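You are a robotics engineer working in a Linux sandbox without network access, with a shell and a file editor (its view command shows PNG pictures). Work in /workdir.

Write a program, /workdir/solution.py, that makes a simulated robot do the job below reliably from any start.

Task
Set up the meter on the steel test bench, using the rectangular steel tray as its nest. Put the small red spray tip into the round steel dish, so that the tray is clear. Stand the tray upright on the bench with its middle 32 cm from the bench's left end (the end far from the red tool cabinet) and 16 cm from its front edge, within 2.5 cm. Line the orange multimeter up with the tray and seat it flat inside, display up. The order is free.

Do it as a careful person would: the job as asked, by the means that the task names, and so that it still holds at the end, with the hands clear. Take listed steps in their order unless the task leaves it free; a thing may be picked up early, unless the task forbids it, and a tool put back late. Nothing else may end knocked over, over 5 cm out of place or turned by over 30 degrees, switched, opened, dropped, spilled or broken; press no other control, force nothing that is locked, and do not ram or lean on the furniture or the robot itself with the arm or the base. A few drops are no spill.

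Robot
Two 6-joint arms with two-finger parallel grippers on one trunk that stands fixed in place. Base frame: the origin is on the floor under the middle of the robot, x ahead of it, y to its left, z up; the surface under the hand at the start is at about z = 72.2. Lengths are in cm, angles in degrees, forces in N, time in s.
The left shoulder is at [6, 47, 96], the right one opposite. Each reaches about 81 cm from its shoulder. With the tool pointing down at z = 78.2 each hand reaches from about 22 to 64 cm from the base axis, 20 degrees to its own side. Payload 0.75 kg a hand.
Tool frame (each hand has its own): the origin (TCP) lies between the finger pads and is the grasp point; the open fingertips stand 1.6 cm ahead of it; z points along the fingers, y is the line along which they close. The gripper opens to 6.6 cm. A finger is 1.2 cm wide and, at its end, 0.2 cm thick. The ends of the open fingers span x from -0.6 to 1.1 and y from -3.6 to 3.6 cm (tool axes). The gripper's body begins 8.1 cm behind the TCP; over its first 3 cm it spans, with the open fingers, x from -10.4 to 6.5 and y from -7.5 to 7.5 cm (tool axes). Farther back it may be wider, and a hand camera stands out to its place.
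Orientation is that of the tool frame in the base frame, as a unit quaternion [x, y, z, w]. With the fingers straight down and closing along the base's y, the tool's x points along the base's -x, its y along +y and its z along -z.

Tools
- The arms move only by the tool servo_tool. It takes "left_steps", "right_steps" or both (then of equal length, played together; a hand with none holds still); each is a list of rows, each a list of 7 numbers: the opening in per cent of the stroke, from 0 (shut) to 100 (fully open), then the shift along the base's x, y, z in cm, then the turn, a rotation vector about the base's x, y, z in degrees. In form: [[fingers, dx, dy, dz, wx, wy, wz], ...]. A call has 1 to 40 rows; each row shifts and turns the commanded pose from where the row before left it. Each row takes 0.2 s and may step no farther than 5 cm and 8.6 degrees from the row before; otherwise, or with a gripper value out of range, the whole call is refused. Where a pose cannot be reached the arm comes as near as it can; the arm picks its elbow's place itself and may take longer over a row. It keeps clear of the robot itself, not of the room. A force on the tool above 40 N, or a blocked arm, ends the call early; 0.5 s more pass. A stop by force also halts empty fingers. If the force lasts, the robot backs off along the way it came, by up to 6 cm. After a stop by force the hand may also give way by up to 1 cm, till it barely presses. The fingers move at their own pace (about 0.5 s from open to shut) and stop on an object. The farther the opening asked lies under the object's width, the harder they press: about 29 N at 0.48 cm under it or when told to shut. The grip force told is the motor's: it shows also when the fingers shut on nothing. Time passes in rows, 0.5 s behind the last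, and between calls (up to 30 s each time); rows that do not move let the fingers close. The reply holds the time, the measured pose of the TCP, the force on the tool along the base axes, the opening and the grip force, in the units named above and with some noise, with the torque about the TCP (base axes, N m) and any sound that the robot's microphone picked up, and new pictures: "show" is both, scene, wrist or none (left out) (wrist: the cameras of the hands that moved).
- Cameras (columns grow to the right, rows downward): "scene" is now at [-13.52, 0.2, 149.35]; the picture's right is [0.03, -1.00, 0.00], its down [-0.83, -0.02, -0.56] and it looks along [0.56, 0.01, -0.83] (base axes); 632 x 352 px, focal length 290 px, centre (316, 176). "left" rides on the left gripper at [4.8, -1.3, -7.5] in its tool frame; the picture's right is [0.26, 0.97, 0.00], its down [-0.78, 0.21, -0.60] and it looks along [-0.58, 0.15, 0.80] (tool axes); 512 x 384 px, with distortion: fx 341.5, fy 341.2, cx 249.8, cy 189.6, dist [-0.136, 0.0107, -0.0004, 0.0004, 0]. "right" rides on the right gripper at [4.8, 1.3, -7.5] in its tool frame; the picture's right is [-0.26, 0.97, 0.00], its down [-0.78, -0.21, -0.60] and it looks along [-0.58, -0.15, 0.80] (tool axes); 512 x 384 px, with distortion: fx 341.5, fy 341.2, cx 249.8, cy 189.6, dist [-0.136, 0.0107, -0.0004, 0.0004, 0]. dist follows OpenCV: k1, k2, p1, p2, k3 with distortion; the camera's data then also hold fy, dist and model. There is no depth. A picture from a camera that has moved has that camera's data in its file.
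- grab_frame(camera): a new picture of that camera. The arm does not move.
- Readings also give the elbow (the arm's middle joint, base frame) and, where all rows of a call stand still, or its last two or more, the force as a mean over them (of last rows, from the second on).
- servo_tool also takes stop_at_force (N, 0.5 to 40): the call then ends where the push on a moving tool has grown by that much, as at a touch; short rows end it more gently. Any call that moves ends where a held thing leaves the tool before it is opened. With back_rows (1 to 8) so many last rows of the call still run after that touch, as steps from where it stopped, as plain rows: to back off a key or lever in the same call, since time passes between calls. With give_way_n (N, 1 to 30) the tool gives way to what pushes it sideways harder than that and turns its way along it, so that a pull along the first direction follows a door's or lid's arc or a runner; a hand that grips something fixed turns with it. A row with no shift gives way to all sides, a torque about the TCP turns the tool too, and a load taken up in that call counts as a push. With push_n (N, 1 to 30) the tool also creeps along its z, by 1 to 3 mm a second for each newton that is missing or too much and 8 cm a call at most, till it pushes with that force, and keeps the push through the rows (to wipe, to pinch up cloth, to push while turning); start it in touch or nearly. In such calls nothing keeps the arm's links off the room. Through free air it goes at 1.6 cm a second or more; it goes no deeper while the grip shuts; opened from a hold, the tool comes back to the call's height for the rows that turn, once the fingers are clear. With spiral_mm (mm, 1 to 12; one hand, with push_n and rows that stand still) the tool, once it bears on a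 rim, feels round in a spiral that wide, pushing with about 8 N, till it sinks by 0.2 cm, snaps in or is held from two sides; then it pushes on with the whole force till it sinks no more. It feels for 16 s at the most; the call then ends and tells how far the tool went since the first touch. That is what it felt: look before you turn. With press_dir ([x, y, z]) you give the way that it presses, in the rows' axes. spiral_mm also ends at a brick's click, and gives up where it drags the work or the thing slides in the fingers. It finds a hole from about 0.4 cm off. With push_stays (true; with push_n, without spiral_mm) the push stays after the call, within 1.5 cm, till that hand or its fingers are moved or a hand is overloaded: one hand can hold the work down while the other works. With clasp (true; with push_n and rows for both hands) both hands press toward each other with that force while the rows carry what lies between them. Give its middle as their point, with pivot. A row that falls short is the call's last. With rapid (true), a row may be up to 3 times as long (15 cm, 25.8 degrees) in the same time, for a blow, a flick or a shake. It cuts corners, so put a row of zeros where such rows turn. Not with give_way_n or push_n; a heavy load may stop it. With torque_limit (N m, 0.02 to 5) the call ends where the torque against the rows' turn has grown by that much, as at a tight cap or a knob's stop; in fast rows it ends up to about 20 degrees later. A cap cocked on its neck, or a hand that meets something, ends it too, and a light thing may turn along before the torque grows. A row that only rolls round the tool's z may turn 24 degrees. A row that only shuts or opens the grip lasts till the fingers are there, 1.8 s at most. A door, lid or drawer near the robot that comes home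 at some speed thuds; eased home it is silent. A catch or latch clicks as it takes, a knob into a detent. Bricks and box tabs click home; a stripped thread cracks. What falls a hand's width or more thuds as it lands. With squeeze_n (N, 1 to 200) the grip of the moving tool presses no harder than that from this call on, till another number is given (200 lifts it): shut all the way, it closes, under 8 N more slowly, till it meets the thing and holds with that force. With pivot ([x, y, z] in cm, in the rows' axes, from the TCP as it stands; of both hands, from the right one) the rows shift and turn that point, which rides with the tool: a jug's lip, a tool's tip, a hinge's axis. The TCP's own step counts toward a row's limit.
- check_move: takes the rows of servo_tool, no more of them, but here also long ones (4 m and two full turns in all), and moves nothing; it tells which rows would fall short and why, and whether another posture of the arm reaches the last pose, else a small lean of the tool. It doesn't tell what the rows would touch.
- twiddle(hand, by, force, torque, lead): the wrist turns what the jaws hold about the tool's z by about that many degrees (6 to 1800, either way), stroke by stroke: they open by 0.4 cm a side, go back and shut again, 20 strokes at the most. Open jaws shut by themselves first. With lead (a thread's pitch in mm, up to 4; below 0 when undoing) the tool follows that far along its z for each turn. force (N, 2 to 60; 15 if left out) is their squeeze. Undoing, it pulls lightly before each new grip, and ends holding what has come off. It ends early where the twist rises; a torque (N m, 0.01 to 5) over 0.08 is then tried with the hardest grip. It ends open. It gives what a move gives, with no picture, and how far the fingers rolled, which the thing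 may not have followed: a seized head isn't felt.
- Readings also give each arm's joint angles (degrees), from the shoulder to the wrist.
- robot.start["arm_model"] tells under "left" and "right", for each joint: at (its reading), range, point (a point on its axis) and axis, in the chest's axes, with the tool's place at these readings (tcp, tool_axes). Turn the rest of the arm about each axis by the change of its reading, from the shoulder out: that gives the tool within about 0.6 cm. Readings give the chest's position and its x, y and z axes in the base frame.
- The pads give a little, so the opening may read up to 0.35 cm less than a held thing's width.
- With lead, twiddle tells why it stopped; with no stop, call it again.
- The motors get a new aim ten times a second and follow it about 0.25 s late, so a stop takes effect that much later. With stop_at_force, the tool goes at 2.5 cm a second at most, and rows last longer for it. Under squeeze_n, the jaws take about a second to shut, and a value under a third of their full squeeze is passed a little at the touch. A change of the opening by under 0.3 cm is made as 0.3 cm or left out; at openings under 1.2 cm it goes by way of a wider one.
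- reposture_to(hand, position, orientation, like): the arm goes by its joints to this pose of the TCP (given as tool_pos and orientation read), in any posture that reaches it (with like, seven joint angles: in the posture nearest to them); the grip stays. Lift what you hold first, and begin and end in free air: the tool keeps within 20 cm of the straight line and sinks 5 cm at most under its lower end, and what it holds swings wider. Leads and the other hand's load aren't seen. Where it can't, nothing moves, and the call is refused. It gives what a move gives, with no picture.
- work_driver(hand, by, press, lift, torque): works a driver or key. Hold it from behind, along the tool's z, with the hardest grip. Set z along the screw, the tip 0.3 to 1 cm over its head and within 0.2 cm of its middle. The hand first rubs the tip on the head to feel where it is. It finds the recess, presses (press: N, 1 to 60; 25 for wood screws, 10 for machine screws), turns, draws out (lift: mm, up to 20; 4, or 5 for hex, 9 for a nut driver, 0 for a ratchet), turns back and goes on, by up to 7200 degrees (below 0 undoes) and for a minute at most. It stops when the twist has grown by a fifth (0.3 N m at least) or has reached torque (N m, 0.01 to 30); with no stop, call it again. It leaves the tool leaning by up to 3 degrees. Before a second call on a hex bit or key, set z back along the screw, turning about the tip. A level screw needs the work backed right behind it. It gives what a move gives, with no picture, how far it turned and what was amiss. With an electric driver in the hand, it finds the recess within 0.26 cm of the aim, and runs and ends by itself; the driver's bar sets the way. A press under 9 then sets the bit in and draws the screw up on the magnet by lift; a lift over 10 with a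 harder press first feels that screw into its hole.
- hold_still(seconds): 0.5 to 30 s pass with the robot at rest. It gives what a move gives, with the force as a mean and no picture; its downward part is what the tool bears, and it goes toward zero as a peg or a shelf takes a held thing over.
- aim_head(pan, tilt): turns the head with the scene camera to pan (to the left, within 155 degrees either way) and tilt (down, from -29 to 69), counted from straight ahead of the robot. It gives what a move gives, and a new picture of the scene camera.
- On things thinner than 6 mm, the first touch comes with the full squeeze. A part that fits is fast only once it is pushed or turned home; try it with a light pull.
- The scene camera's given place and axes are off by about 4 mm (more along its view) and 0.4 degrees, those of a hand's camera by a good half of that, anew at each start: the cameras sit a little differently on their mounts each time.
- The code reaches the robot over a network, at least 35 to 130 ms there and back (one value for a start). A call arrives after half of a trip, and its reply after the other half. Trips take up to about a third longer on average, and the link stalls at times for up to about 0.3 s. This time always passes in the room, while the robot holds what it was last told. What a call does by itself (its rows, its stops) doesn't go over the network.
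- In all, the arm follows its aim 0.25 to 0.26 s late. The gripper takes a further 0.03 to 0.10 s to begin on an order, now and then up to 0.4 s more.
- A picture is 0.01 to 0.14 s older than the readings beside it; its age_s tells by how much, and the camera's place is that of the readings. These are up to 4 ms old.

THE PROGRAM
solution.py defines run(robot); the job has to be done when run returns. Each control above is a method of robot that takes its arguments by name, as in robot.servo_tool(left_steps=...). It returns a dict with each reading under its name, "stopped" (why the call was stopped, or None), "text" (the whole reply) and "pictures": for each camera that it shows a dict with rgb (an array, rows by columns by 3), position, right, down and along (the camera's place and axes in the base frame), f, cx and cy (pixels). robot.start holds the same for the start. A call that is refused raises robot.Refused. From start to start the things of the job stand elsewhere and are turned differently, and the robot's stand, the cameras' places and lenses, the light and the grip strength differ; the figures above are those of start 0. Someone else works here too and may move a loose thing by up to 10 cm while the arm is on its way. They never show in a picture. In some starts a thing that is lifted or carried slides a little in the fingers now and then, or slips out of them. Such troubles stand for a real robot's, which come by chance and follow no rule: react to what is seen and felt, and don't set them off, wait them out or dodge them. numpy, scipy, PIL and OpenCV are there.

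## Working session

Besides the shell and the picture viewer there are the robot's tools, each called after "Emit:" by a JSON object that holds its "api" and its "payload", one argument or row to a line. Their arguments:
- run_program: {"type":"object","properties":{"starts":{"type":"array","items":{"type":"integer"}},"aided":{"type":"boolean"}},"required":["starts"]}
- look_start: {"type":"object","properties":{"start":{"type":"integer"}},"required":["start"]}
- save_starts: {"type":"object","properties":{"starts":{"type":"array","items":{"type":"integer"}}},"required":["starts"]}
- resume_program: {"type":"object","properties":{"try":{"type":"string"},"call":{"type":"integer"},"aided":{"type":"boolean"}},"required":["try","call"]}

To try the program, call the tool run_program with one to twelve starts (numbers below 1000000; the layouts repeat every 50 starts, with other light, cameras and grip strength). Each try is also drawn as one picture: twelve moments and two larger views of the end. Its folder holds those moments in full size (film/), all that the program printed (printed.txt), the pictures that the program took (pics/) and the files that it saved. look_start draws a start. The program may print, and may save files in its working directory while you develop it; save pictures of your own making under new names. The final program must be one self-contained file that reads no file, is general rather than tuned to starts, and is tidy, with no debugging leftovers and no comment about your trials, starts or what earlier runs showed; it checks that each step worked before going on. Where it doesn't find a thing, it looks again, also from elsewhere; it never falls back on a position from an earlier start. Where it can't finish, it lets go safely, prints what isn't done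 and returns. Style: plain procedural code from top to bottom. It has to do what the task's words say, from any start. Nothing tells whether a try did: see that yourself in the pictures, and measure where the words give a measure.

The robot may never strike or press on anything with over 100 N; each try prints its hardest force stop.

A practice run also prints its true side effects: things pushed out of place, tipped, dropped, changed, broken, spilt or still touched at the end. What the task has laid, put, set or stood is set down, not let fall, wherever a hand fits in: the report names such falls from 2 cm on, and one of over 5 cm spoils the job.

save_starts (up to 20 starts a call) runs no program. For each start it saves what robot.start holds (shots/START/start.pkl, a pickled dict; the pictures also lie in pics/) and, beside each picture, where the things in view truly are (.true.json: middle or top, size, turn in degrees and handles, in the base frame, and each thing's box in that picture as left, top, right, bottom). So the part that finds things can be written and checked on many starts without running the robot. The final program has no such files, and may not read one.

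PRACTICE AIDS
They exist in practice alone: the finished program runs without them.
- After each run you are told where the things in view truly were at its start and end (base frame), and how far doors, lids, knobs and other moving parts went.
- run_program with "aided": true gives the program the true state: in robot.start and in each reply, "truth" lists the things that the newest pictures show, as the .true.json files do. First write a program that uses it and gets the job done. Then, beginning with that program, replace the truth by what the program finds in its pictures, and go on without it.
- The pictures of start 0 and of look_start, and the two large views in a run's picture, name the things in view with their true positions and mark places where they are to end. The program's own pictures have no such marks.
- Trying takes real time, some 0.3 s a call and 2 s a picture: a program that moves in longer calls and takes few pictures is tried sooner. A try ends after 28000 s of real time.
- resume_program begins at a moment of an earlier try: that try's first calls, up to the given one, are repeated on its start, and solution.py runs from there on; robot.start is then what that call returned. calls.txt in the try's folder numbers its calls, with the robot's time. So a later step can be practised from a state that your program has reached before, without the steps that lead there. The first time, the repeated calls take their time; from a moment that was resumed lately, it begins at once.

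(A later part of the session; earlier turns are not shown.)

```bash
cd /workdir; cat src/c_plan.py
```

```text
# ---------------------------------------------------------------- planning

UPPER_ARM, FOREARM, HAND = 30.6, 30.0, 20.0
LEVELS = np.array([-0.6, 3.6, 4.3, 5.7, 9.0, 11.8, 30.0])
CLASP_HEIGHT, CLASP_LEAN = 3.1, 52
GYRATION = 7.0  # how far out from its middle the meter rubs on the bench
SIDE = {"left": 1, "right": -1}
FINGERTIP = {hand: np.array([0.2, SIDE[hand] * OPENING / 2, 1.6]) for hand in HANDS}  # the lower one in a clasp
PINCH, SHUT_TIP = np.array([0.2, 0, 1.15]), np.array([0.2, 0, 1.6])
SLIDE, OVER_RIM = 0.6, 4.3  # heights at which things are carried


def ramp(value, easy, limit):
    """A cost: 0 while a value is easy, 1 at its limit, and more beyond."""
    return np.maximum((value - easy) / (limit - easy), 0) ** 2


def room(job, **instead):
    """How far each place on the grid lies from whatever is at least as tall as each of the levels."""
    meter, tray, dish, tip = ({**job, **instead}[name] for name in ("meter", "tray", "dish", "tip"))
    heights = job["clutter"].copy()
    if tip is not None:
        heights[norm(GRID - tip, axis=-1) < 1.2] = LEVELS[1]
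    if tray is not None:
        heights[np.abs(beyond(GRID, tray, TRAY) + 0.1) < 0.3] = LEVELS[1]
    if dish is not None:
        heights[np.abs(norm(GRID - dish[:2], axis=-1) - DISH[0] + 0.3) < 0.5] = LEVELS[2]
    if meter is not None:
        heights[beyond(GRID, meter, METER) < 0] = LEVELS[3]
    heights[GRID[..., 0] < PLATFORM[0]] = LEVELS[5]
    return np.dstack([cv2.distanceTransform(np.uint8(heights < level - 0.01), cv2.DIST_L2, 5) / 2 for level in LEVELS])


def clearance(space, points):
    cells = np.clip(np.round((points[..., :2] - GRID[0, 0]) * 2).astype(int), 0, np.array(GRID.shape[:2]) - 1)
    above = np.float32(np.maximum(points[..., 2:] - BENCH_Z - LEVELS, 0))
    return np.sqrt((space[cells[..., 0], cells[..., 1]] ** 2 + above ** 2).min(-1))


def hand_cost(job, hand, p, tool, space, width=OPENING):
    """How near poses bring an arm to its reach, to its joints' limits, to a straight wrist, or to other things."""
    x, y, z = np.moveaxis(tool, -1, 0)
    out = p - HAND * z - job[hand]["points"][1]
    far, level, ahead = norm(out, axis=-1), norm(out[..., :2], axis=-1), unit(out * [1, 1, 0])
    dip = np.arccos(np.clip((far ** 2 + FOREARM ** 2 - UPPER_ARM ** 2) / (2 * far * FOREARM), -1, 1))
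    dip = (dip - np.arctan2(out[..., 2], level))[..., None]
    forearm = ahead * np.cos(dip) - UP * np.sin(dip)
    hinge = unit(np.cross(forearm, z))
    twist, bend, roll = (np.degrees(np.arccos(np.clip((a * b).sum(-1), -1, 1)))
                         for a, b in ((hinge, np.cross(UP, ahead)), (forearm, z), (hinge, y)))
    balls = hand_balls(width)
    gaps = clearance(space, p[..., None, :] + balls[:, :3] @ np.swapaxes(tool, -1, -2)) - balls[:, 3]
    return (ramp(far, 51, 58) + ramp(level, 25, 14) + ramp(bend, 32, 13) + ramp(bend, 100, 122) + ramp(twist, 110, 160)
            + ramp(roll, 120, 165) + ramp(gaps, 0.5 + 0.6 * balls[:, 3], 0.15 * balls[:, 3]).max(-1))


def crowding(path, space):
    """How near the meter comes to other things along paths [waypoint, path, pose], beyond how near it lies at first."""
    gaps = clearance(space + 9 * (LEVELS < 0), place(outline(METER[0], -METER[1], METER[1], 0, 2.0, 1.5)[0], path)).min(-1)
    return ramp(gaps[1:] + np.maximum(1.2 - gaps[0], 0), 2.2, 0.8).max(0)


def plan_view(job, hand, target):
    """The cost of a pose from which a hand's camera has a point in the middle of its picture, and that pose."""
    toward = bearing(target - job[hand]["points"][1])
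    options = np.array([(turn, lean) for turn in (0, -20, 20, -40, 40) for lean in (0, 10, 20, 30)])
    tools = np.array([aim(toward + turn, lean) for turn, lean in options])
    places = target - tools @ [-10.5, 2.5 * SIDE[hand], 17.5]
    costs = hand_cost(job, hand, places, tools, room(job)) + np.abs(options) @ [0.002, 0.005]
    return costs.min(), (places[costs.argmin()], tools[costs.argmin()])


def raised(pose, height):
    return pose * [1, 1, 0, 1, 0, 0] + np.r_[0, 0, BENCH_Z + height, 0, 0, 0]


def aligned(pose, other):
    """The other pose, with that of its two headings which lies nearer to this one's."""
    return raised(other + np.round((pose - other) / 180) * [0, 0, 0, 180, 0, 0], 0)


def turned(pose, other):
    """This pose, lined up with the other where it lies."""
    return pose * [1, 1, 0, 0, 0, 0] + aligned(pose, other) * [0, 0, 1, 1, 0, 0]


def clasp_pose(pose, hand, toward, gap=0.0, lift=0.0):
    """The pose of a hand that heads this way with its lower fingertip at the middle of the meter's long side."""
    outward = heading(pose[..., 3]) * SIDE[hand] * np.sign(heading(pose[..., 3])[..., 1:2])
    point = outward * (METER[0] + gap + 0.56 * np.abs(np.cross(outward, heading(toward))[..., 2:])) + UP * CLASP_HEIGHT
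    point = point + np.cross(np.radians(pose[..., [4, 5, 3]]) * [1, 1, 0], point)
    tool = aim(toward, CLASP_LEAN, -90 * SIDE[hand])
    return pose[..., :3] + point + UP * lift - tool @ FINGERTIP[hand], tool


def plan_carry(job, starts, end, space):
    """For poses of the meter: the effort of turning it there between both hands, lifting it and carrying it to an
    end pose, and the heading that each hand best keeps on the way."""
    ends, ready = aligned(starts, end), turned(starts, end)
    path = np.vstack([np.linspace(starts, raised(ready, SLIDE), 3),
                      np.linspace(raised(ready, OVER_RIM), raised(ends, OVER_RIM), 4), [raised(ends, 1.4)]])
    effort, towards = crowding(path[:3], space), {}
    for hand in HANDS:
        options = wrap(end[3] - 90, 180) - 90 * SIDE[hand] + np.arange(-15, 16, 5)
        costs = [(hand_cost(job, hand, *clasp_pose(starts, hand, toward, 1.0), space)
                  + hand_cost(job, hand, *clasp_pose(path, hand, toward), space).max(0)) / 2
                 + ramp(np.abs(wrap(toward - starts[:, 3], 180)), 8, 35) + ramp(abs(wrap(toward - end[3], 180)), 0, 30)
                 for toward in options]
        effort, towards[hand] = np.maximum(effort, np.min(costs, axis=0)), options[np.argmin(costs, axis=0)]
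    return effort, towards


def seat_effort(job, starts):
    """How hard it is to seat the meter from these poses, once the tray is in its place."""
    return plan_carry(job, starts, job["goal"], room(job, meter=None, tip=None, tray=job["goal"]))[0]


def staging_place(job):
    """Where the meter is best taken from: beside the tray's place, within easy reach of both hands."""
    return flat_pose([max(job["goal"][0] - 5, PLATFORM[0] + 13), job["goal"][1] - 19], job["goal"][3])


def staging_cost(job, poses):
    return (np.tanh(seat_effort(job, poses)) + np.abs(wrap(poses[:, 3] - job["goal"][3], 180)) / 30
            + norm(poses[:, :2] - staging_place(job)[:2], axis=1) / 15)


def push_path(meter, pushes):
    """How the meter slides and turns ahead of a fingertip, and where that fingertip goes, from just short of it.
    Each push is the heading of a side, how far from its middle, how slanted and how long."""
    side, along, slant, length = pushes.T
    half = np.where(side % 180, METER[1], METER[0])
    travel = np.linspace(0, length, 5)
    turn = -travel * (half * np.sin(np.radians(slant)) - along * np.cos(np.radians(slant))) / GYRATION ** 2
    path = np.tile(raised(meter, 0), turn.shape + (1,))
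    path[..., :3] -= (travel * np.sinc(turn / 2 / np.pi))[..., None] * heading(meter[3] + side + slant + np.degrees(turn) / 2)
    path[..., 3] += np.degrees(turn)
    outward = heading(path[..., 3] + side)
    finger = path[..., :3] + outward * (half + 0.8)[:, None] + np.cross(UP, outward) * along[:, None] + 1.4 * UP
    return path, np.vstack([finger[:1] + 1.5 * outward[:1], finger])


def push_options(job, meter):
    """The pushes that can be made on a meter at this pose: for each its cost, where it ends, the hand and its axes."""
    space = room(job, meter=None)
    pushes = np.array([(side, along * (2.7 if side % 180 else 5.8), slant, length) for side in range(0, 360, 90)
                       for along in (-1, -0.5, 0, 0.5, 1) for slant in (-20, 0, 20) for length in (2.5, 5, 7.5)])
    path, finger = push_path(meter, pushes)
    stances = [(hand, turn, lean) for hand in HANDS for turn in (0, -40, 40, -80, 80) for lean in (0, 20)]
    tools = np.array([[aim(meter[3] + side + 180 + turn, lean) for side in range(0, 360, 90)] for _, turn, lean in stances])
    tools = tools[:, pushes[:, 0].astype(int) // 90]
    costs = np.array([hand_cost(job, hand, (finger - tool @ SHUT_TIP)[[0, 2, 5]], tool, space, 0).max(0) + abs(turn) / 400
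                      for (hand, turn, _), tool in zip(stances, tools)])
    risks = np.maximum(costs.min(0), crowding(path, space)) + ~on_bench(job["bench"], path[-1], 6)
    return [{"cost": 0.5 * risks[k] + 0.003 * abs(pushes[k, 2]), "end": path[-1, k], "push": pushes[k],
             "hand": stances[best][0], "tool": tools[best, k]} for k, best in enumerate(costs.argmin(0)) if risks[k] < 1]


def plan_push(job, meter, depth):
    """The first of the best few pushes that bring the meter nearer to being seated, and the cost after them."""
    options = push_options(job, meter)
    if not options:
        return None, np.inf
    costs = staging_cost(job, np.array([option["end"] for option in options])) + [option["cost"] for option in options]
    if depth > 1:
        for k in np.argsort(costs)[:6]:
            costs[k] = min(costs[k], 0.3 * costs[k] + 0.7 * (plan_push(job, options[k]["end"], depth - 1)[1] + options[k]["cost"] + 0.2))
    return options[costs.argmin()], costs.min()


def wall_pose(pose, wall, along, turn, lean, back=0.0):
    """A hand's pose with its fingers astride one of the tray's walls, or drawn back from there."""
    point = heading(wall) * TRAY + heading(wall + 90) * along + UP * 1.3
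    tool = aim(pose[3] + wall + turn, lean)
    return place(point[None], pose)[0] - tool @ [0.2, 0, 1.6 + back], tool


def plan_tray(job, end):
    """The hand and the grip on a wall by which the tray is best taken to this pose, or None."""
    grips = [(wall, along, turn, lean) for wall in range(0, 360, 90) for along in (0, -3, 3) for turn in (-90, 90)
             for lean in (0, 15, 30)]
    poses = [[wall_pose(pose, *grip) for grip in grips] for pose in np.linspace(job["tray"], end, 3)]
    places, tools = (np.array([[pose[k] for pose in row] for row in poses]) for k in (0, 1))
    awkward = np.array([0.002 * (wall % 180) + 0.04 * abs(along) + 0.005 * lean for wall, along, _, lean in grips])
    start, way = room(job, tray=None), room(job, tray=None, tip=None)
    costs = np.array([np.maximum(hand_cost(job, hand, places[0], tools[0], start, 4),
                                 hand_cost(job, hand, places, tools, way, 4).max(0)) + awkward for hand in HANDS])
    hand, k = np.unravel_index(costs.argmin(), costs.shape)
    print("   plan_tray", HANDS[hand], grips[k], costs.min())  # DEV
    return (HANDS[hand], grips[k]) if costs.min() < 2 else None


def pinch_pose(spot, toward, lean, back=0.0):
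    """A hand's pose with its fingertips at the disc of a tip that lies on this spot, or drawn back from there."""
    tool = aim(toward, lean)
    return spot + 0.75 * UP - tool @ (PINCH + UP * back), tool


def plan_pinch(job, hand, spots, width, best_lean, space):
    """The cost, the spot, the heading and the lean of the best pinch at one of these spots."""
    toward = bearing(spots[0] - job[hand]["points"][1])
    options = [(spot, toward + turn, lean) for spot in spots for turn in range(-105, 106, 15) for lean in range(0, 46, 9)]
    costs = hand_cost(job, hand, *map(np.array, zip(*[pinch_pose(*option) for option in options])), space, width)
    costs += [0.05 * norm(spot - spots[0]) + 0.002 * abs(turned - toward) + 0.003 * lean + ramp(abs(lean - best_lean), 0, 45)
              for spot, turned, lean in options]
    return costs.min(), options[costs.argmin()]


def plan_drop(job, hand, best_lean):
    spots = at_height(job["dish"][:2], DISH_FLOOR + 0.4) + np.vstack([np.zeros(3), 2 * heading(np.arange(0, 360, 45))])
    return plan_pinch(job, hand, spots, 4.0, best_lean, room(job, tip=None))


def plan_tip(job, spot):
    """The hand, the opening and the pinch by which the tip is best picked up for the dish, or None."""
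    plans, space = [], room(job, tip=None)
    for hand in HANDS:
        reach, drop = plan_drop(job, hand, 15)
        for width in (5.4, 4.0):
            cost, pinch = plan_pinch(job, hand, [spot], width, drop[2], space)
            plans.append((reach + cost + 0.2 * (5.4 - width), hand, width, pinch))
    best = min(plans, key=lambda plan: plan[0])
    print("   plan_tip", best, plan_drop(job, best[1], best[3][2]))  # DEV
    return best[1:] if best[0] < 5 else None
```

```bash
cd /workdir; cat src/d_job.py
```

```text
# ---------------------------------------------------------------- looking

PARKED = {"left": (np.array([30.0, 44, 105]), aim(0, 0)), "right": (np.array([28.0, -40, 107]), aim(0, 0))}
HEAD_VIEWS = ((0, 56), (14, 62), (-16, 62), (0, 46))
SQUEEZE, METER_WEIGHT = 11.0, 4.4


def park(job):
    away = {hand: PARKED[hand] for hand in HANDS if norm(job[hand]["p"] - PARKED[hand][0]) > 3}
    for hand in away:
        job[hand]["grip"] = 100.0
    return not away or travel(job, away)


def look_at(job, hands, xy, height):
    for hand in hands:
        job[hand]["grip"] = 100.0
    return travel(job, {hand: plan_view(job, hand, at_height(xy[:2], height))[1] for hand in hands}, "wrist")


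def nearer_hand(job, xy):
    return min(HANDS, key=lambda hand: plan_view(job, hand, at_height(xy[:2], 0))[0])


def on_tray(job):
    """Whether any part of the meter lies over the tray."""
    points = place(outline(METER[0], -METER[1], METER[1], 0, 1.0, 1.5)[0], job["meter"])
    return job["tray"] is not None and beyond(points, job["tray"], TRAY).min() < -1.0


def seated(job):
    meter, tray = job["meter"], job["tray"]
    corners = place(outline(METER[0], -METER[1], METER[1], 0, 1.0, 1.5)[0], meter)
    return beyond(corners, tray, TRAY).max() < 0.5 and corners[:, 2].max() < BENCH_Z + TRAY_FLOOR + 1.6


def tip_in_dish(job):
    return job["tip"] is not None and norm(job["tip"] - job["dish"][:2]) < DISH[0] - 1


def tray_off(job):
    return norm(job["tray"][:2] - job["goal"][:2])


def still_there(job, hands, name, planned, enough=any):
    """Whether these hands' newest pictures show a thing where it was when the step was planned."""
    return enough([observe(job, hand, name) for hand in hands]) and norm(job[name][:2] - planned[:2]) < 2


def see_tip(job, hand):
    """Notes where a hand's newest picture shows the tip. False if it shows none."""
    tip = find_tip(without(hand_picture(job, hand), job["meter"], METER), job["bench"])
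    job["tip"] = job["tip"] if tip is None else tip
    return tip is not None


def see_meter(job, hands):
    """Notes the meter's pose, with its height and tilt, from these hands' newest pictures. False if they do not show it."""
    pics = [hand_picture(job, hand) for hand in hands]
    fits = [fit_meter(pic, job["meter"], np.array([1, 1, 1, 4, 6, 8.0])) for pic in pics]
    for fit in fits: print("   see_meter", fit["pose"], fit["view"], fit["found"], np.sqrt(np.diag(fit["doubt"])))  # DEV
    fits = [fit for fit in fits if fit["view"] > 0.2 and fit["found"] > 0.65]
    if fits:
        weights = [np.linalg.inv(fit["doubt"] + np.diag(np.square([0.15, 0.15, 0.15, 0.7, 0.7, 0.7]))) for fit in fits]
        job["meter"] = np.linalg.solve(sum(weights), sum(weight @ fit["pose"] for weight, fit in zip(weights, fits)))
    return bool(fits)


def read_scene(job):
    """Notes all that the newest scene picture shows, and gives the names of what it does not."""
    pic = scene_picture(job)
    bench = job["bench"] = job["bench"] or find_bench(pic)
    if bench is None:
        return ["bench"]
    goal = np.array([bench["back"] - BENCH_DEPTH + FROM_FRONT, bench["left"] - FROM_LEFT]) @ axes_of(bench["turn"])
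    job["goal"] = flat_pose(goal, bench["turn"] + 90)
    meter = find_meter(pic, bench)
    if meter is None:
        return ["meter"]
    note(job, "meter", meter)
    pic = without(pic, meter, METER)
    seen = {"tray": find_tray(pic, bench), "dish": find_dish(pic, bench), "tip": find_tip(pic, bench)}
    if seen["tray"] is not None:
        note(job, "tray", seen["tray"])
    job.update({name: seen[name] for name in ("dish", "tip") if seen[name] is not None})
    for name, size in (("meter", METER), ("tray", TRAY), ("dish", DISH)):
        pic = pic if job[name] is None else without(pic, job[name], size, 1.2)
    if job["tip"] is not None:
        pic = without(pic, flat_pose(job["tip"]), np.array([1.5, 1.5, 3]), 1)
    job["clutter"] = clutter_heights(pic)
    return [name for name in seen if seen[name] is None]


def survey(job):
    """Finds all things anew with the hands out of the way. Gives the names of those that could not be found."""
    park(job)
    missing = None
    for pan, tilt in HEAD_VIEWS:
        take(job, job["robot"].aim_head(pan=pan, tilt=tilt))
        unseen = read_scene(job)
        missing = unseen if missing in (None, ["bench"], ["meter"]) else [name for name in missing if name in unseen]
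        if missing in (["bench"], ["meter"]) or "dish" in missing:
            continue
        if tip_in_dish(job) and "tip" in missing:
            missing.remove("tip")
        if on_tray(job) or "tray" in missing:
            missing = [name for name in missing if name != "tray"] + ([] if inspect_tray(job) else ["tray"])
        if missing == ["tip"] and search_tip(job):
            missing = []
        if not missing:
            break
        park(job)
    return missing


def inspect_tray(job):
    """Looks closely for the tray round the meter and where it last stood, and at how the meter lies in it."""
    for guess in (job["tray"], job["meter"]):
        if guess is not None:
            note(job, "tray", raised(guess, 0))
            look_at(job, ["left"], guess, 3)
            if observe(job, "left", "tray"):
                return not on_tray(job) or see_meter(job, ["left"])
    job["tray"] = None
    return False


def search_tip(job):
    """Looks for the tip with the hands' cameras: where it was last, and round the dish, the tray and the meter."""
    for xy in (job["tip"], job["dish"], job["tray"], job["meter"]):
        if xy is not None:
            hand = nearer_hand(job, xy)
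            look_at(job, [hand], xy, 0)
            if see_tip(job, hand):
                return True
            park(job)
    return False


# ---------------------------------------------------------------- one hand: the tray and the tip

def withdraw(job, hand, width, show="none"):
    """Opens a hand and draws it back along its fingers."""
    arm = job[hand]
    set_grip(job, hand, width)
    return move(job, {hand: [(arm["p"] - 6 * arm["R"][:, 2], arm["R"])]}, step=2, show=show)


def move_tray(job, target):
    """Carries the tray to a pose by one of its walls, just clear of the bench."""
    grip = plan_tray(job, aligned(job["tray"], target))
    if grip is None:
        return False
    hand, grip = grip
    planned = job["tray"].copy()
    if not (look_at(job, [hand], planned, 2) and still_there(job, [hand], "tray", planned)
            and travel(job, {hand: wall_pose(job["tray"], *grip, 4)}, "wrist") and still_there(job, [hand], "tray", planned)):
        return False
    start, end = job["tray"], aligned(job["tray"], target)
    job[hand]["grip"] = 100 * 4 / OPENING
    done = (move(job, {hand: [wall_pose(start, *grip, 3), wall_pose(start, *grip)]}, step=0.8)
            and set_grip(job, hand, 0)
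            and move(job, {hand: [wall_pose(raised(pose, SLIDE), *grip) for pose in (start, end)]}, step=1.2)
            and move(job, {hand: [wall_pose(end, *grip)]}, step=0.4))
    print("   tray width", job[hand]["width"])  # DEV
    withdraw(job, hand, 3.5)
    return done


def tip_spot(job):
    inside = beyond(job["tip"], job["tray"], TRAY) < 0
    return at_height(job["tip"], TRAY_FLOOR if inside else 0)


def pick_tip(job):
    """Pinches the tip by its disc and lifts it. Gives the hand that holds it and its pinch, or None."""
    plan = plan_tip(job, tip_spot(job))
    if plan is None:
        return None
    hand, width, (planned, toward, lean) = plan
    if not look_at(job, [hand], planned, 1):
        return None
    observe(job, hand, "tray")
    job[hand]["grip"] = 100 * width / OPENING
    for back in (6, 3):
        if not see_tip(job, hand) or norm(job["tip"] - planned[:2]) > 2:
            return None
        pose = pinch_pose(tip_spot(job), toward, lean, back)
        if not (travel(job, {hand: pose}, "wrist") if back > 4 else move(job, {hand: [pose]}, step=1.5, show="wrist")):
            return None
    if (see_tip(job, hand) and norm(job["tip"] - planned[:2]) < 2
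            and move(job, {hand: [pinch_pose(tip_spot(job), toward, lean, back) for back in (2, 0)]}, step=0.8)
            and set_grip(job, hand, 0) and holds_tip(job, hand)
            and move(job, {hand: [pinch_pose(at_height(job["tip"], 4.6), toward, lean)]}, step=1.2)
            and holds_tip(job, hand)):
        return hand, (tip_spot(job), toward, lean)
    withdraw(job, hand, 4)
    return None


def holds_tip(job, hand):
    print("   tip width", job[hand]["width"])  # DEV
    return 0.6 < job[hand]["width"] < 3.4


def see_dish(job):
    """Notes where the newest scene picture shows the dish, unless the arm hides it."""
    dish = find_dish(without(scene_picture(job), job["meter"], METER), job["bench"])
    if dish is not None and norm(dish[:2] - job["dish"][:2]) < 12:
        job["dish"] = dish


def move_tip(job):
    """Takes the tip to the dish, just above the rims, and sets it down there; failing that, puts it back."""
    held = pick_tip(job)
    if held is None:
        return False
    hand, pinch = held
    for short in (10, 0, 0):
        spot, toward, lean = plan_drop(job, hand, pinch[2])[1]
        height = 5.2 if beyond(np.linspace(pinch[0], spot, 20), job["meter"], METER).min() > 4 else 7
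        above = at_height(spot[:2] - short * unit(spot[:2] - pinch[0][:2]), height)
        done = move(job, {hand: [pinch_pose(above, toward, lean)]}, step=2, show="scene") and holds_tip(job, hand)
        if done:
            see_dish(job)
        if not done or norm(above[:2] - job["dish"][:2]) < 3.2:
            break
    if done:
        move(job, {hand: [pinch_pose(spot, toward, lean)]}, step=0.7)
    elif holds_tip(job, hand):
        move(job, {hand: [pinch_pose(at_height(pinch[0][:2], height), *pinch[1:]), pinch_pose(*pinch)]}, step=1.2)
    job["tip"] = None
    withdraw(job, hand, 4, "wrist")
    return see_tip(job, hand) and tip_in_dish(job)


def push_meter(job, plan):
    """Slides and turns the meter on the bench with the shut fingers of one hand."""
    hand, tool, planned = plan["hand"], plan["tool"], job["meter"].copy()

    def way():
        return [(point - tool @ SHUT_TIP, tool) for point in push_path(job["meter"], plan["push"][None])[1][:, 0]]

    print("   push", plan["hand"], plan["push"], plan["cost"], plan["end"])  # DEV
    if not (look_at(job, [hand], planned, 3) and still_there(job, [hand], "meter", planned)):
        return False
    job[hand]["grip"] = 0.0
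    if not (travel(job, {hand: (way()[0][0] + 6 * UP, tool)}, "wrist") and still_there(job, [hand], "meter", planned)):
        return False
    done = move(job, {hand: way()[:1]}, step=1.2) and move(job, {hand: way()[1:]}, step=0.8, learn=0)
    back = job[hand]["p"] + 1.2 * heading((plan["end"] if done else planned)[3] + plan["push"][0])
    move(job, {hand: [(back, tool), (back + 6 * UP, tool)]}, step=1.5)
    return done


# ---------------------------------------------------------------- both hands: the meter

def between_fingertips(job):
    """The pose of the line from the left lower fingertip to the right one, and its length."""
    left, right = (job[hand]["p"] + job[hand]["R"] @ FINGERTIP[hand] for hand in HANDS)
    return np.r_[(left + right) / 2, bearing(right - left), 0, 0], norm(right - left)


def mark_hold(job, hold):
    """Notes how the meter lies between the fingertips. False if that is no safe hold."""
    line, hold["width"] = between_fingertips(job)
    hold["offset"] = (line - job["meter"]) * [1, 1, 1, 1, 0, 0]
    print("   hold", hold["offset"], "width %.2f" % hold["width"], job["meter"], dev_truth(job))  # DEV
    return norm(hold["offset"][:3] - UP * CLASP_HEIGHT) < 1.8 and abs(hold["width"] - 2 * METER[0]) < 1.4


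def clasp(job, hold):
    """Brings both lower fingertips against the meter, looking again on the way. False if it is not between them."""
    planned = job["meter"].copy()

    def poses(gap, lift):
        return {hand: clasp_pose(job["meter"], hand, hold[hand], gap, lift) for hand in HANDS}

    def go(gap, lift, **options):
        return move(job, {hand: [pose] for hand, pose in poses(gap, lift).items()}, **options)

    for hand in HANDS:
        job[hand]["touch"] = FINGERTIP[hand]
    if not (look_at(job, HANDS, planned, 3) and still_there(job, HANDS, "meter", planned, all)
            and travel(job, poses(3, 6), "wrist") and still_there(job, HANDS, "meter", planned)
            and go(1.5, 1.5, step=2, show="wrist") and still_there(job, HANDS, "meter", planned) and go(0.7, 0.2, step=1)):
        return False
    for hand in HANDS:
        job[hand]["push"] = SIDE[hand] * heading(between_fingertips(job)[0][3]) * SQUEEZE / 2
    return go(0, 0, step=0.4, learn=0) and mark_hold(job, hold)


def carry(job, hold, end, look=True):
    """Takes the clasped meter to a pose in short moves, keeping up the squeeze, and looks at how it then hangs.
    False if the hold is lost."""
    start = raised(job["meter"], job["meter"][2] - BENCH_Z)
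    count = int(max(norm(end[:3] - start[:3]) / 3.5, abs(end[3] - start[3]) / 12)) + 1
    for k, pose in enumerate(np.linspace(start, end, count + 1)[1:]):
        line, ways = pose + hold["offset"], {}
        for hand in HANDS:
            inward, tool = SIDE[hand] * heading(line[3]), aim(hold[hand], CLASP_LEAN, -90 * SIDE[hand])
            job[hand]["push"] = inward * SQUEEZE + UP * METER_WEIGHT / 2 * (pose[2] > BENCH_Z + TRAY_FLOOR)
            ways[hand] = [(line[:3] - inward * hold["width"] / 2 - tool @ FINGERTIP[hand], tool)]
        moved = move(job, ways, step=0.7, learn=0.5, show="wrist" if look and k == count - 1 else "none")
        line, width = between_fingertips(job)
        job["meter"][:4] = (pose + wrap(line - hold["offset"] - pose))[:4]
        print("   carry", job["meter"] - pose, "width %.2f" % width, dev_truth(job))  # DEV
        if not moved or abs(width - hold["width"]) > 0.7:
            return False
        hold["width"] = width
    return not look or see_meter(job, HANDS) and mark_hold(job, hold)


def unclasp(job):
    """Eases the squeeze and takes both hands out and up."""
    outward = -heading(between_fingertips(job)[0][3])
    for hand in HANDS:
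        job[hand]["push"], job[hand]["bias"] = np.zeros(3), np.zeros(6)
    for out, up, step in ((0.7, 0.3, 0.5), (2.5, 6, 1.8)):
        move(job, {hand: [(job[hand]["p"] + SIDE[hand] * out * outward + up * UP, job[hand]["R"])] for hand in HANDS},
             step=step, learn=0)


def line_up(job, hold, shift):
    """Brings the held meter over the tray, by what the hands' cameras show of both. False if the tray is not there."""
    for _ in range(4):
        if not carry(job, hold, raised(aligned(job["meter"], job["tray"]) + shift, OVER_RIM)):
            return False
        if not (any([observe(job, hand, "tray", 0.06) for hand in HANDS]) and see_meter(job, HANDS) and mark_hold(job, hold)):
            return False
        miss = job["meter"] - aligned(job["meter"], job["tray"]) - shift
        across, along = axes_of(job["tray"][3]) @ miss[:2]
        print("   line_up %.2f %.2f" % (across, along), miss)  # DEV
        if abs(across) < 0.5 and abs(along) < 0.3 and abs(miss[3]) < 2.5:
            break
    return True


def lower_in(job, hold):
    """Lowers the held meter into the tray. If it catches on the rim, lifts it and tries again toward its low side."""
    shift = np.zeros(6)
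    for _ in range(3):
        if not line_up(job, hold, shift):
            return False
        target, hanging = aligned(job["meter"], job["tray"]) + shift, job["meter"][4:].copy()
        if not carry(job, hold, raised(target, 2.4)):
            return False
        tilt = job["meter"][4:] - hanging
        print("   lower_in tilt", tilt)  # DEV
        if norm(tilt) < 4.5 and job["meter"][2] < BENCH_Z + 3.1:
            return carry(job, hold, raised(target, TRAY_FLOOR - 0.1))
        shift[:2] += 0.5 * unit(tilt[::-1] * [1, -1])
        if not carry(job, hold, raised(target, OVER_RIM), look=False):
            return False
    return False


def set_down(job, hold, pose):
    """Carries the held meter on to a free place on the bench and lowers it there."""
    return carry(job, hold, raised(pose, job["meter"][2] - BENCH_Z), look=False) and carry(job, hold, raised(pose, 0), look=False)


def carry_meter(job, into_tray):
    """Takes the meter between both hands into the tray, or out of it. One that will not go in is put back."""
    end = job["tray"] if into_tray else staging_place(job)
    effort, towards = plan_carry(job, job["meter"][None], end, room(job, meter=None, tip=None))
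    hold = {hand: towards[hand][0] for hand in HANDS}
    print("   carry_meter", effort, hold)  # DEV
    if effort[0] > 2:
        return False
    done = clasp(job, hold)
    if done:
        ready, home = turned(job["meter"], end), aligned(job["meter"], staging_place(job))
        if not on_tray(job):
            home = ready
            done = all(carry(job, hold, raised(pose, SLIDE), look=False) for pose in (job["meter"], ready))
        done = done and carry(job, hold, raised(ready, OVER_RIM))
        done = done and (lower_in(job, hold) if into_tray else set_down(job, hold, home))
        if not done and carry(job, hold, raised(job["meter"], job["meter"][2] - BENCH_Z)):
            set_down(job, hold, home)
    unclasp(job)
    return done


# ---------------------------------------------------------------- the job

def undone(job):
    checks = {"the tip is not in the dish": tip_in_dish(job), "the tray is not in its place": tray_off(job) < 1.8,
              "the meter is not seated in the tray": seated(job)}
    return [text for text, good in checks.items() if not good]


def next_step(job):
    """Does what is next to do, by how things now stand."""
    if on_tray(job):
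        return carry_meter(job, into_tray=tip_in_dish(job) and tray_off(job) < 1.8)
    if not tip_in_dish(job) and beyond(job["tip"], job["tray"], TRAY) > 0:
        return move_tip(job)
    effort = seat_effort(job, job["meter"][None])[0]
    if effort > 0.3:
        push, cost = plan_push(job, job["meter"], 2)
        if push is not None and (effort > 1 or cost < staging_cost(job, job["meter"][None])[0]):
            return push_meter(job, push)
    if tray_off(job) > 0.9 or abs(wrap(job["tray"][3] - job["goal"][3], 180)) > 8:
        return move_tray(job, job["goal"])
    if not tip_in_dish(job):
        return move_tip(job)
    return carry_meter(job, into_tray=True)


def dev_truth(job):  # DEV
    return " ".join("%s(%.1f %.1f %.1f %d %d)" % (t["name"].split()[-1][-5:], *t["centre"], t["yaw"], t["tilt"]) for t in job["reply"].get("truth", []) if t["name"] in ("orange multimeter", "steel drip tray", "red spray tip"))  # DEV


def run(robot):
    import contextlib  # DEV
    with open("dev.txt", "w") as f, contextlib.redirect_stdout(f):  # DEV
        try: work(robot)  # DEV
        finally: pickle.dump(LOG, open("log.pkl", "wb"))  # DEV
    print([l.strip()[:9] for l in open("dev.txt") if l.startswith(("== done", "Stop"))], open("dev.txt").readlines()[-1])  # DEV
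def work(robot):  # DEV
    job = new_job(robot)
    for _ in range(10):
        missing = survey(job)
        print("== t", job["reply"]["time"], missing, *["%s %s" % (k, None if job[k] is None else job[k].round(1).tolist()) for k in ("goal", "meter", "tray", "dish", "tip")], dev_truth(job))  # DEV
        left = ["the %s was not found" % name for name in missing] or undone(job)
        if missing or not left:
            break
        done = next_step(job)
        print("== done", done)  # DEV
    park(job)
    print("Not done: " + "; ".join(left) if left else "Done.")
```

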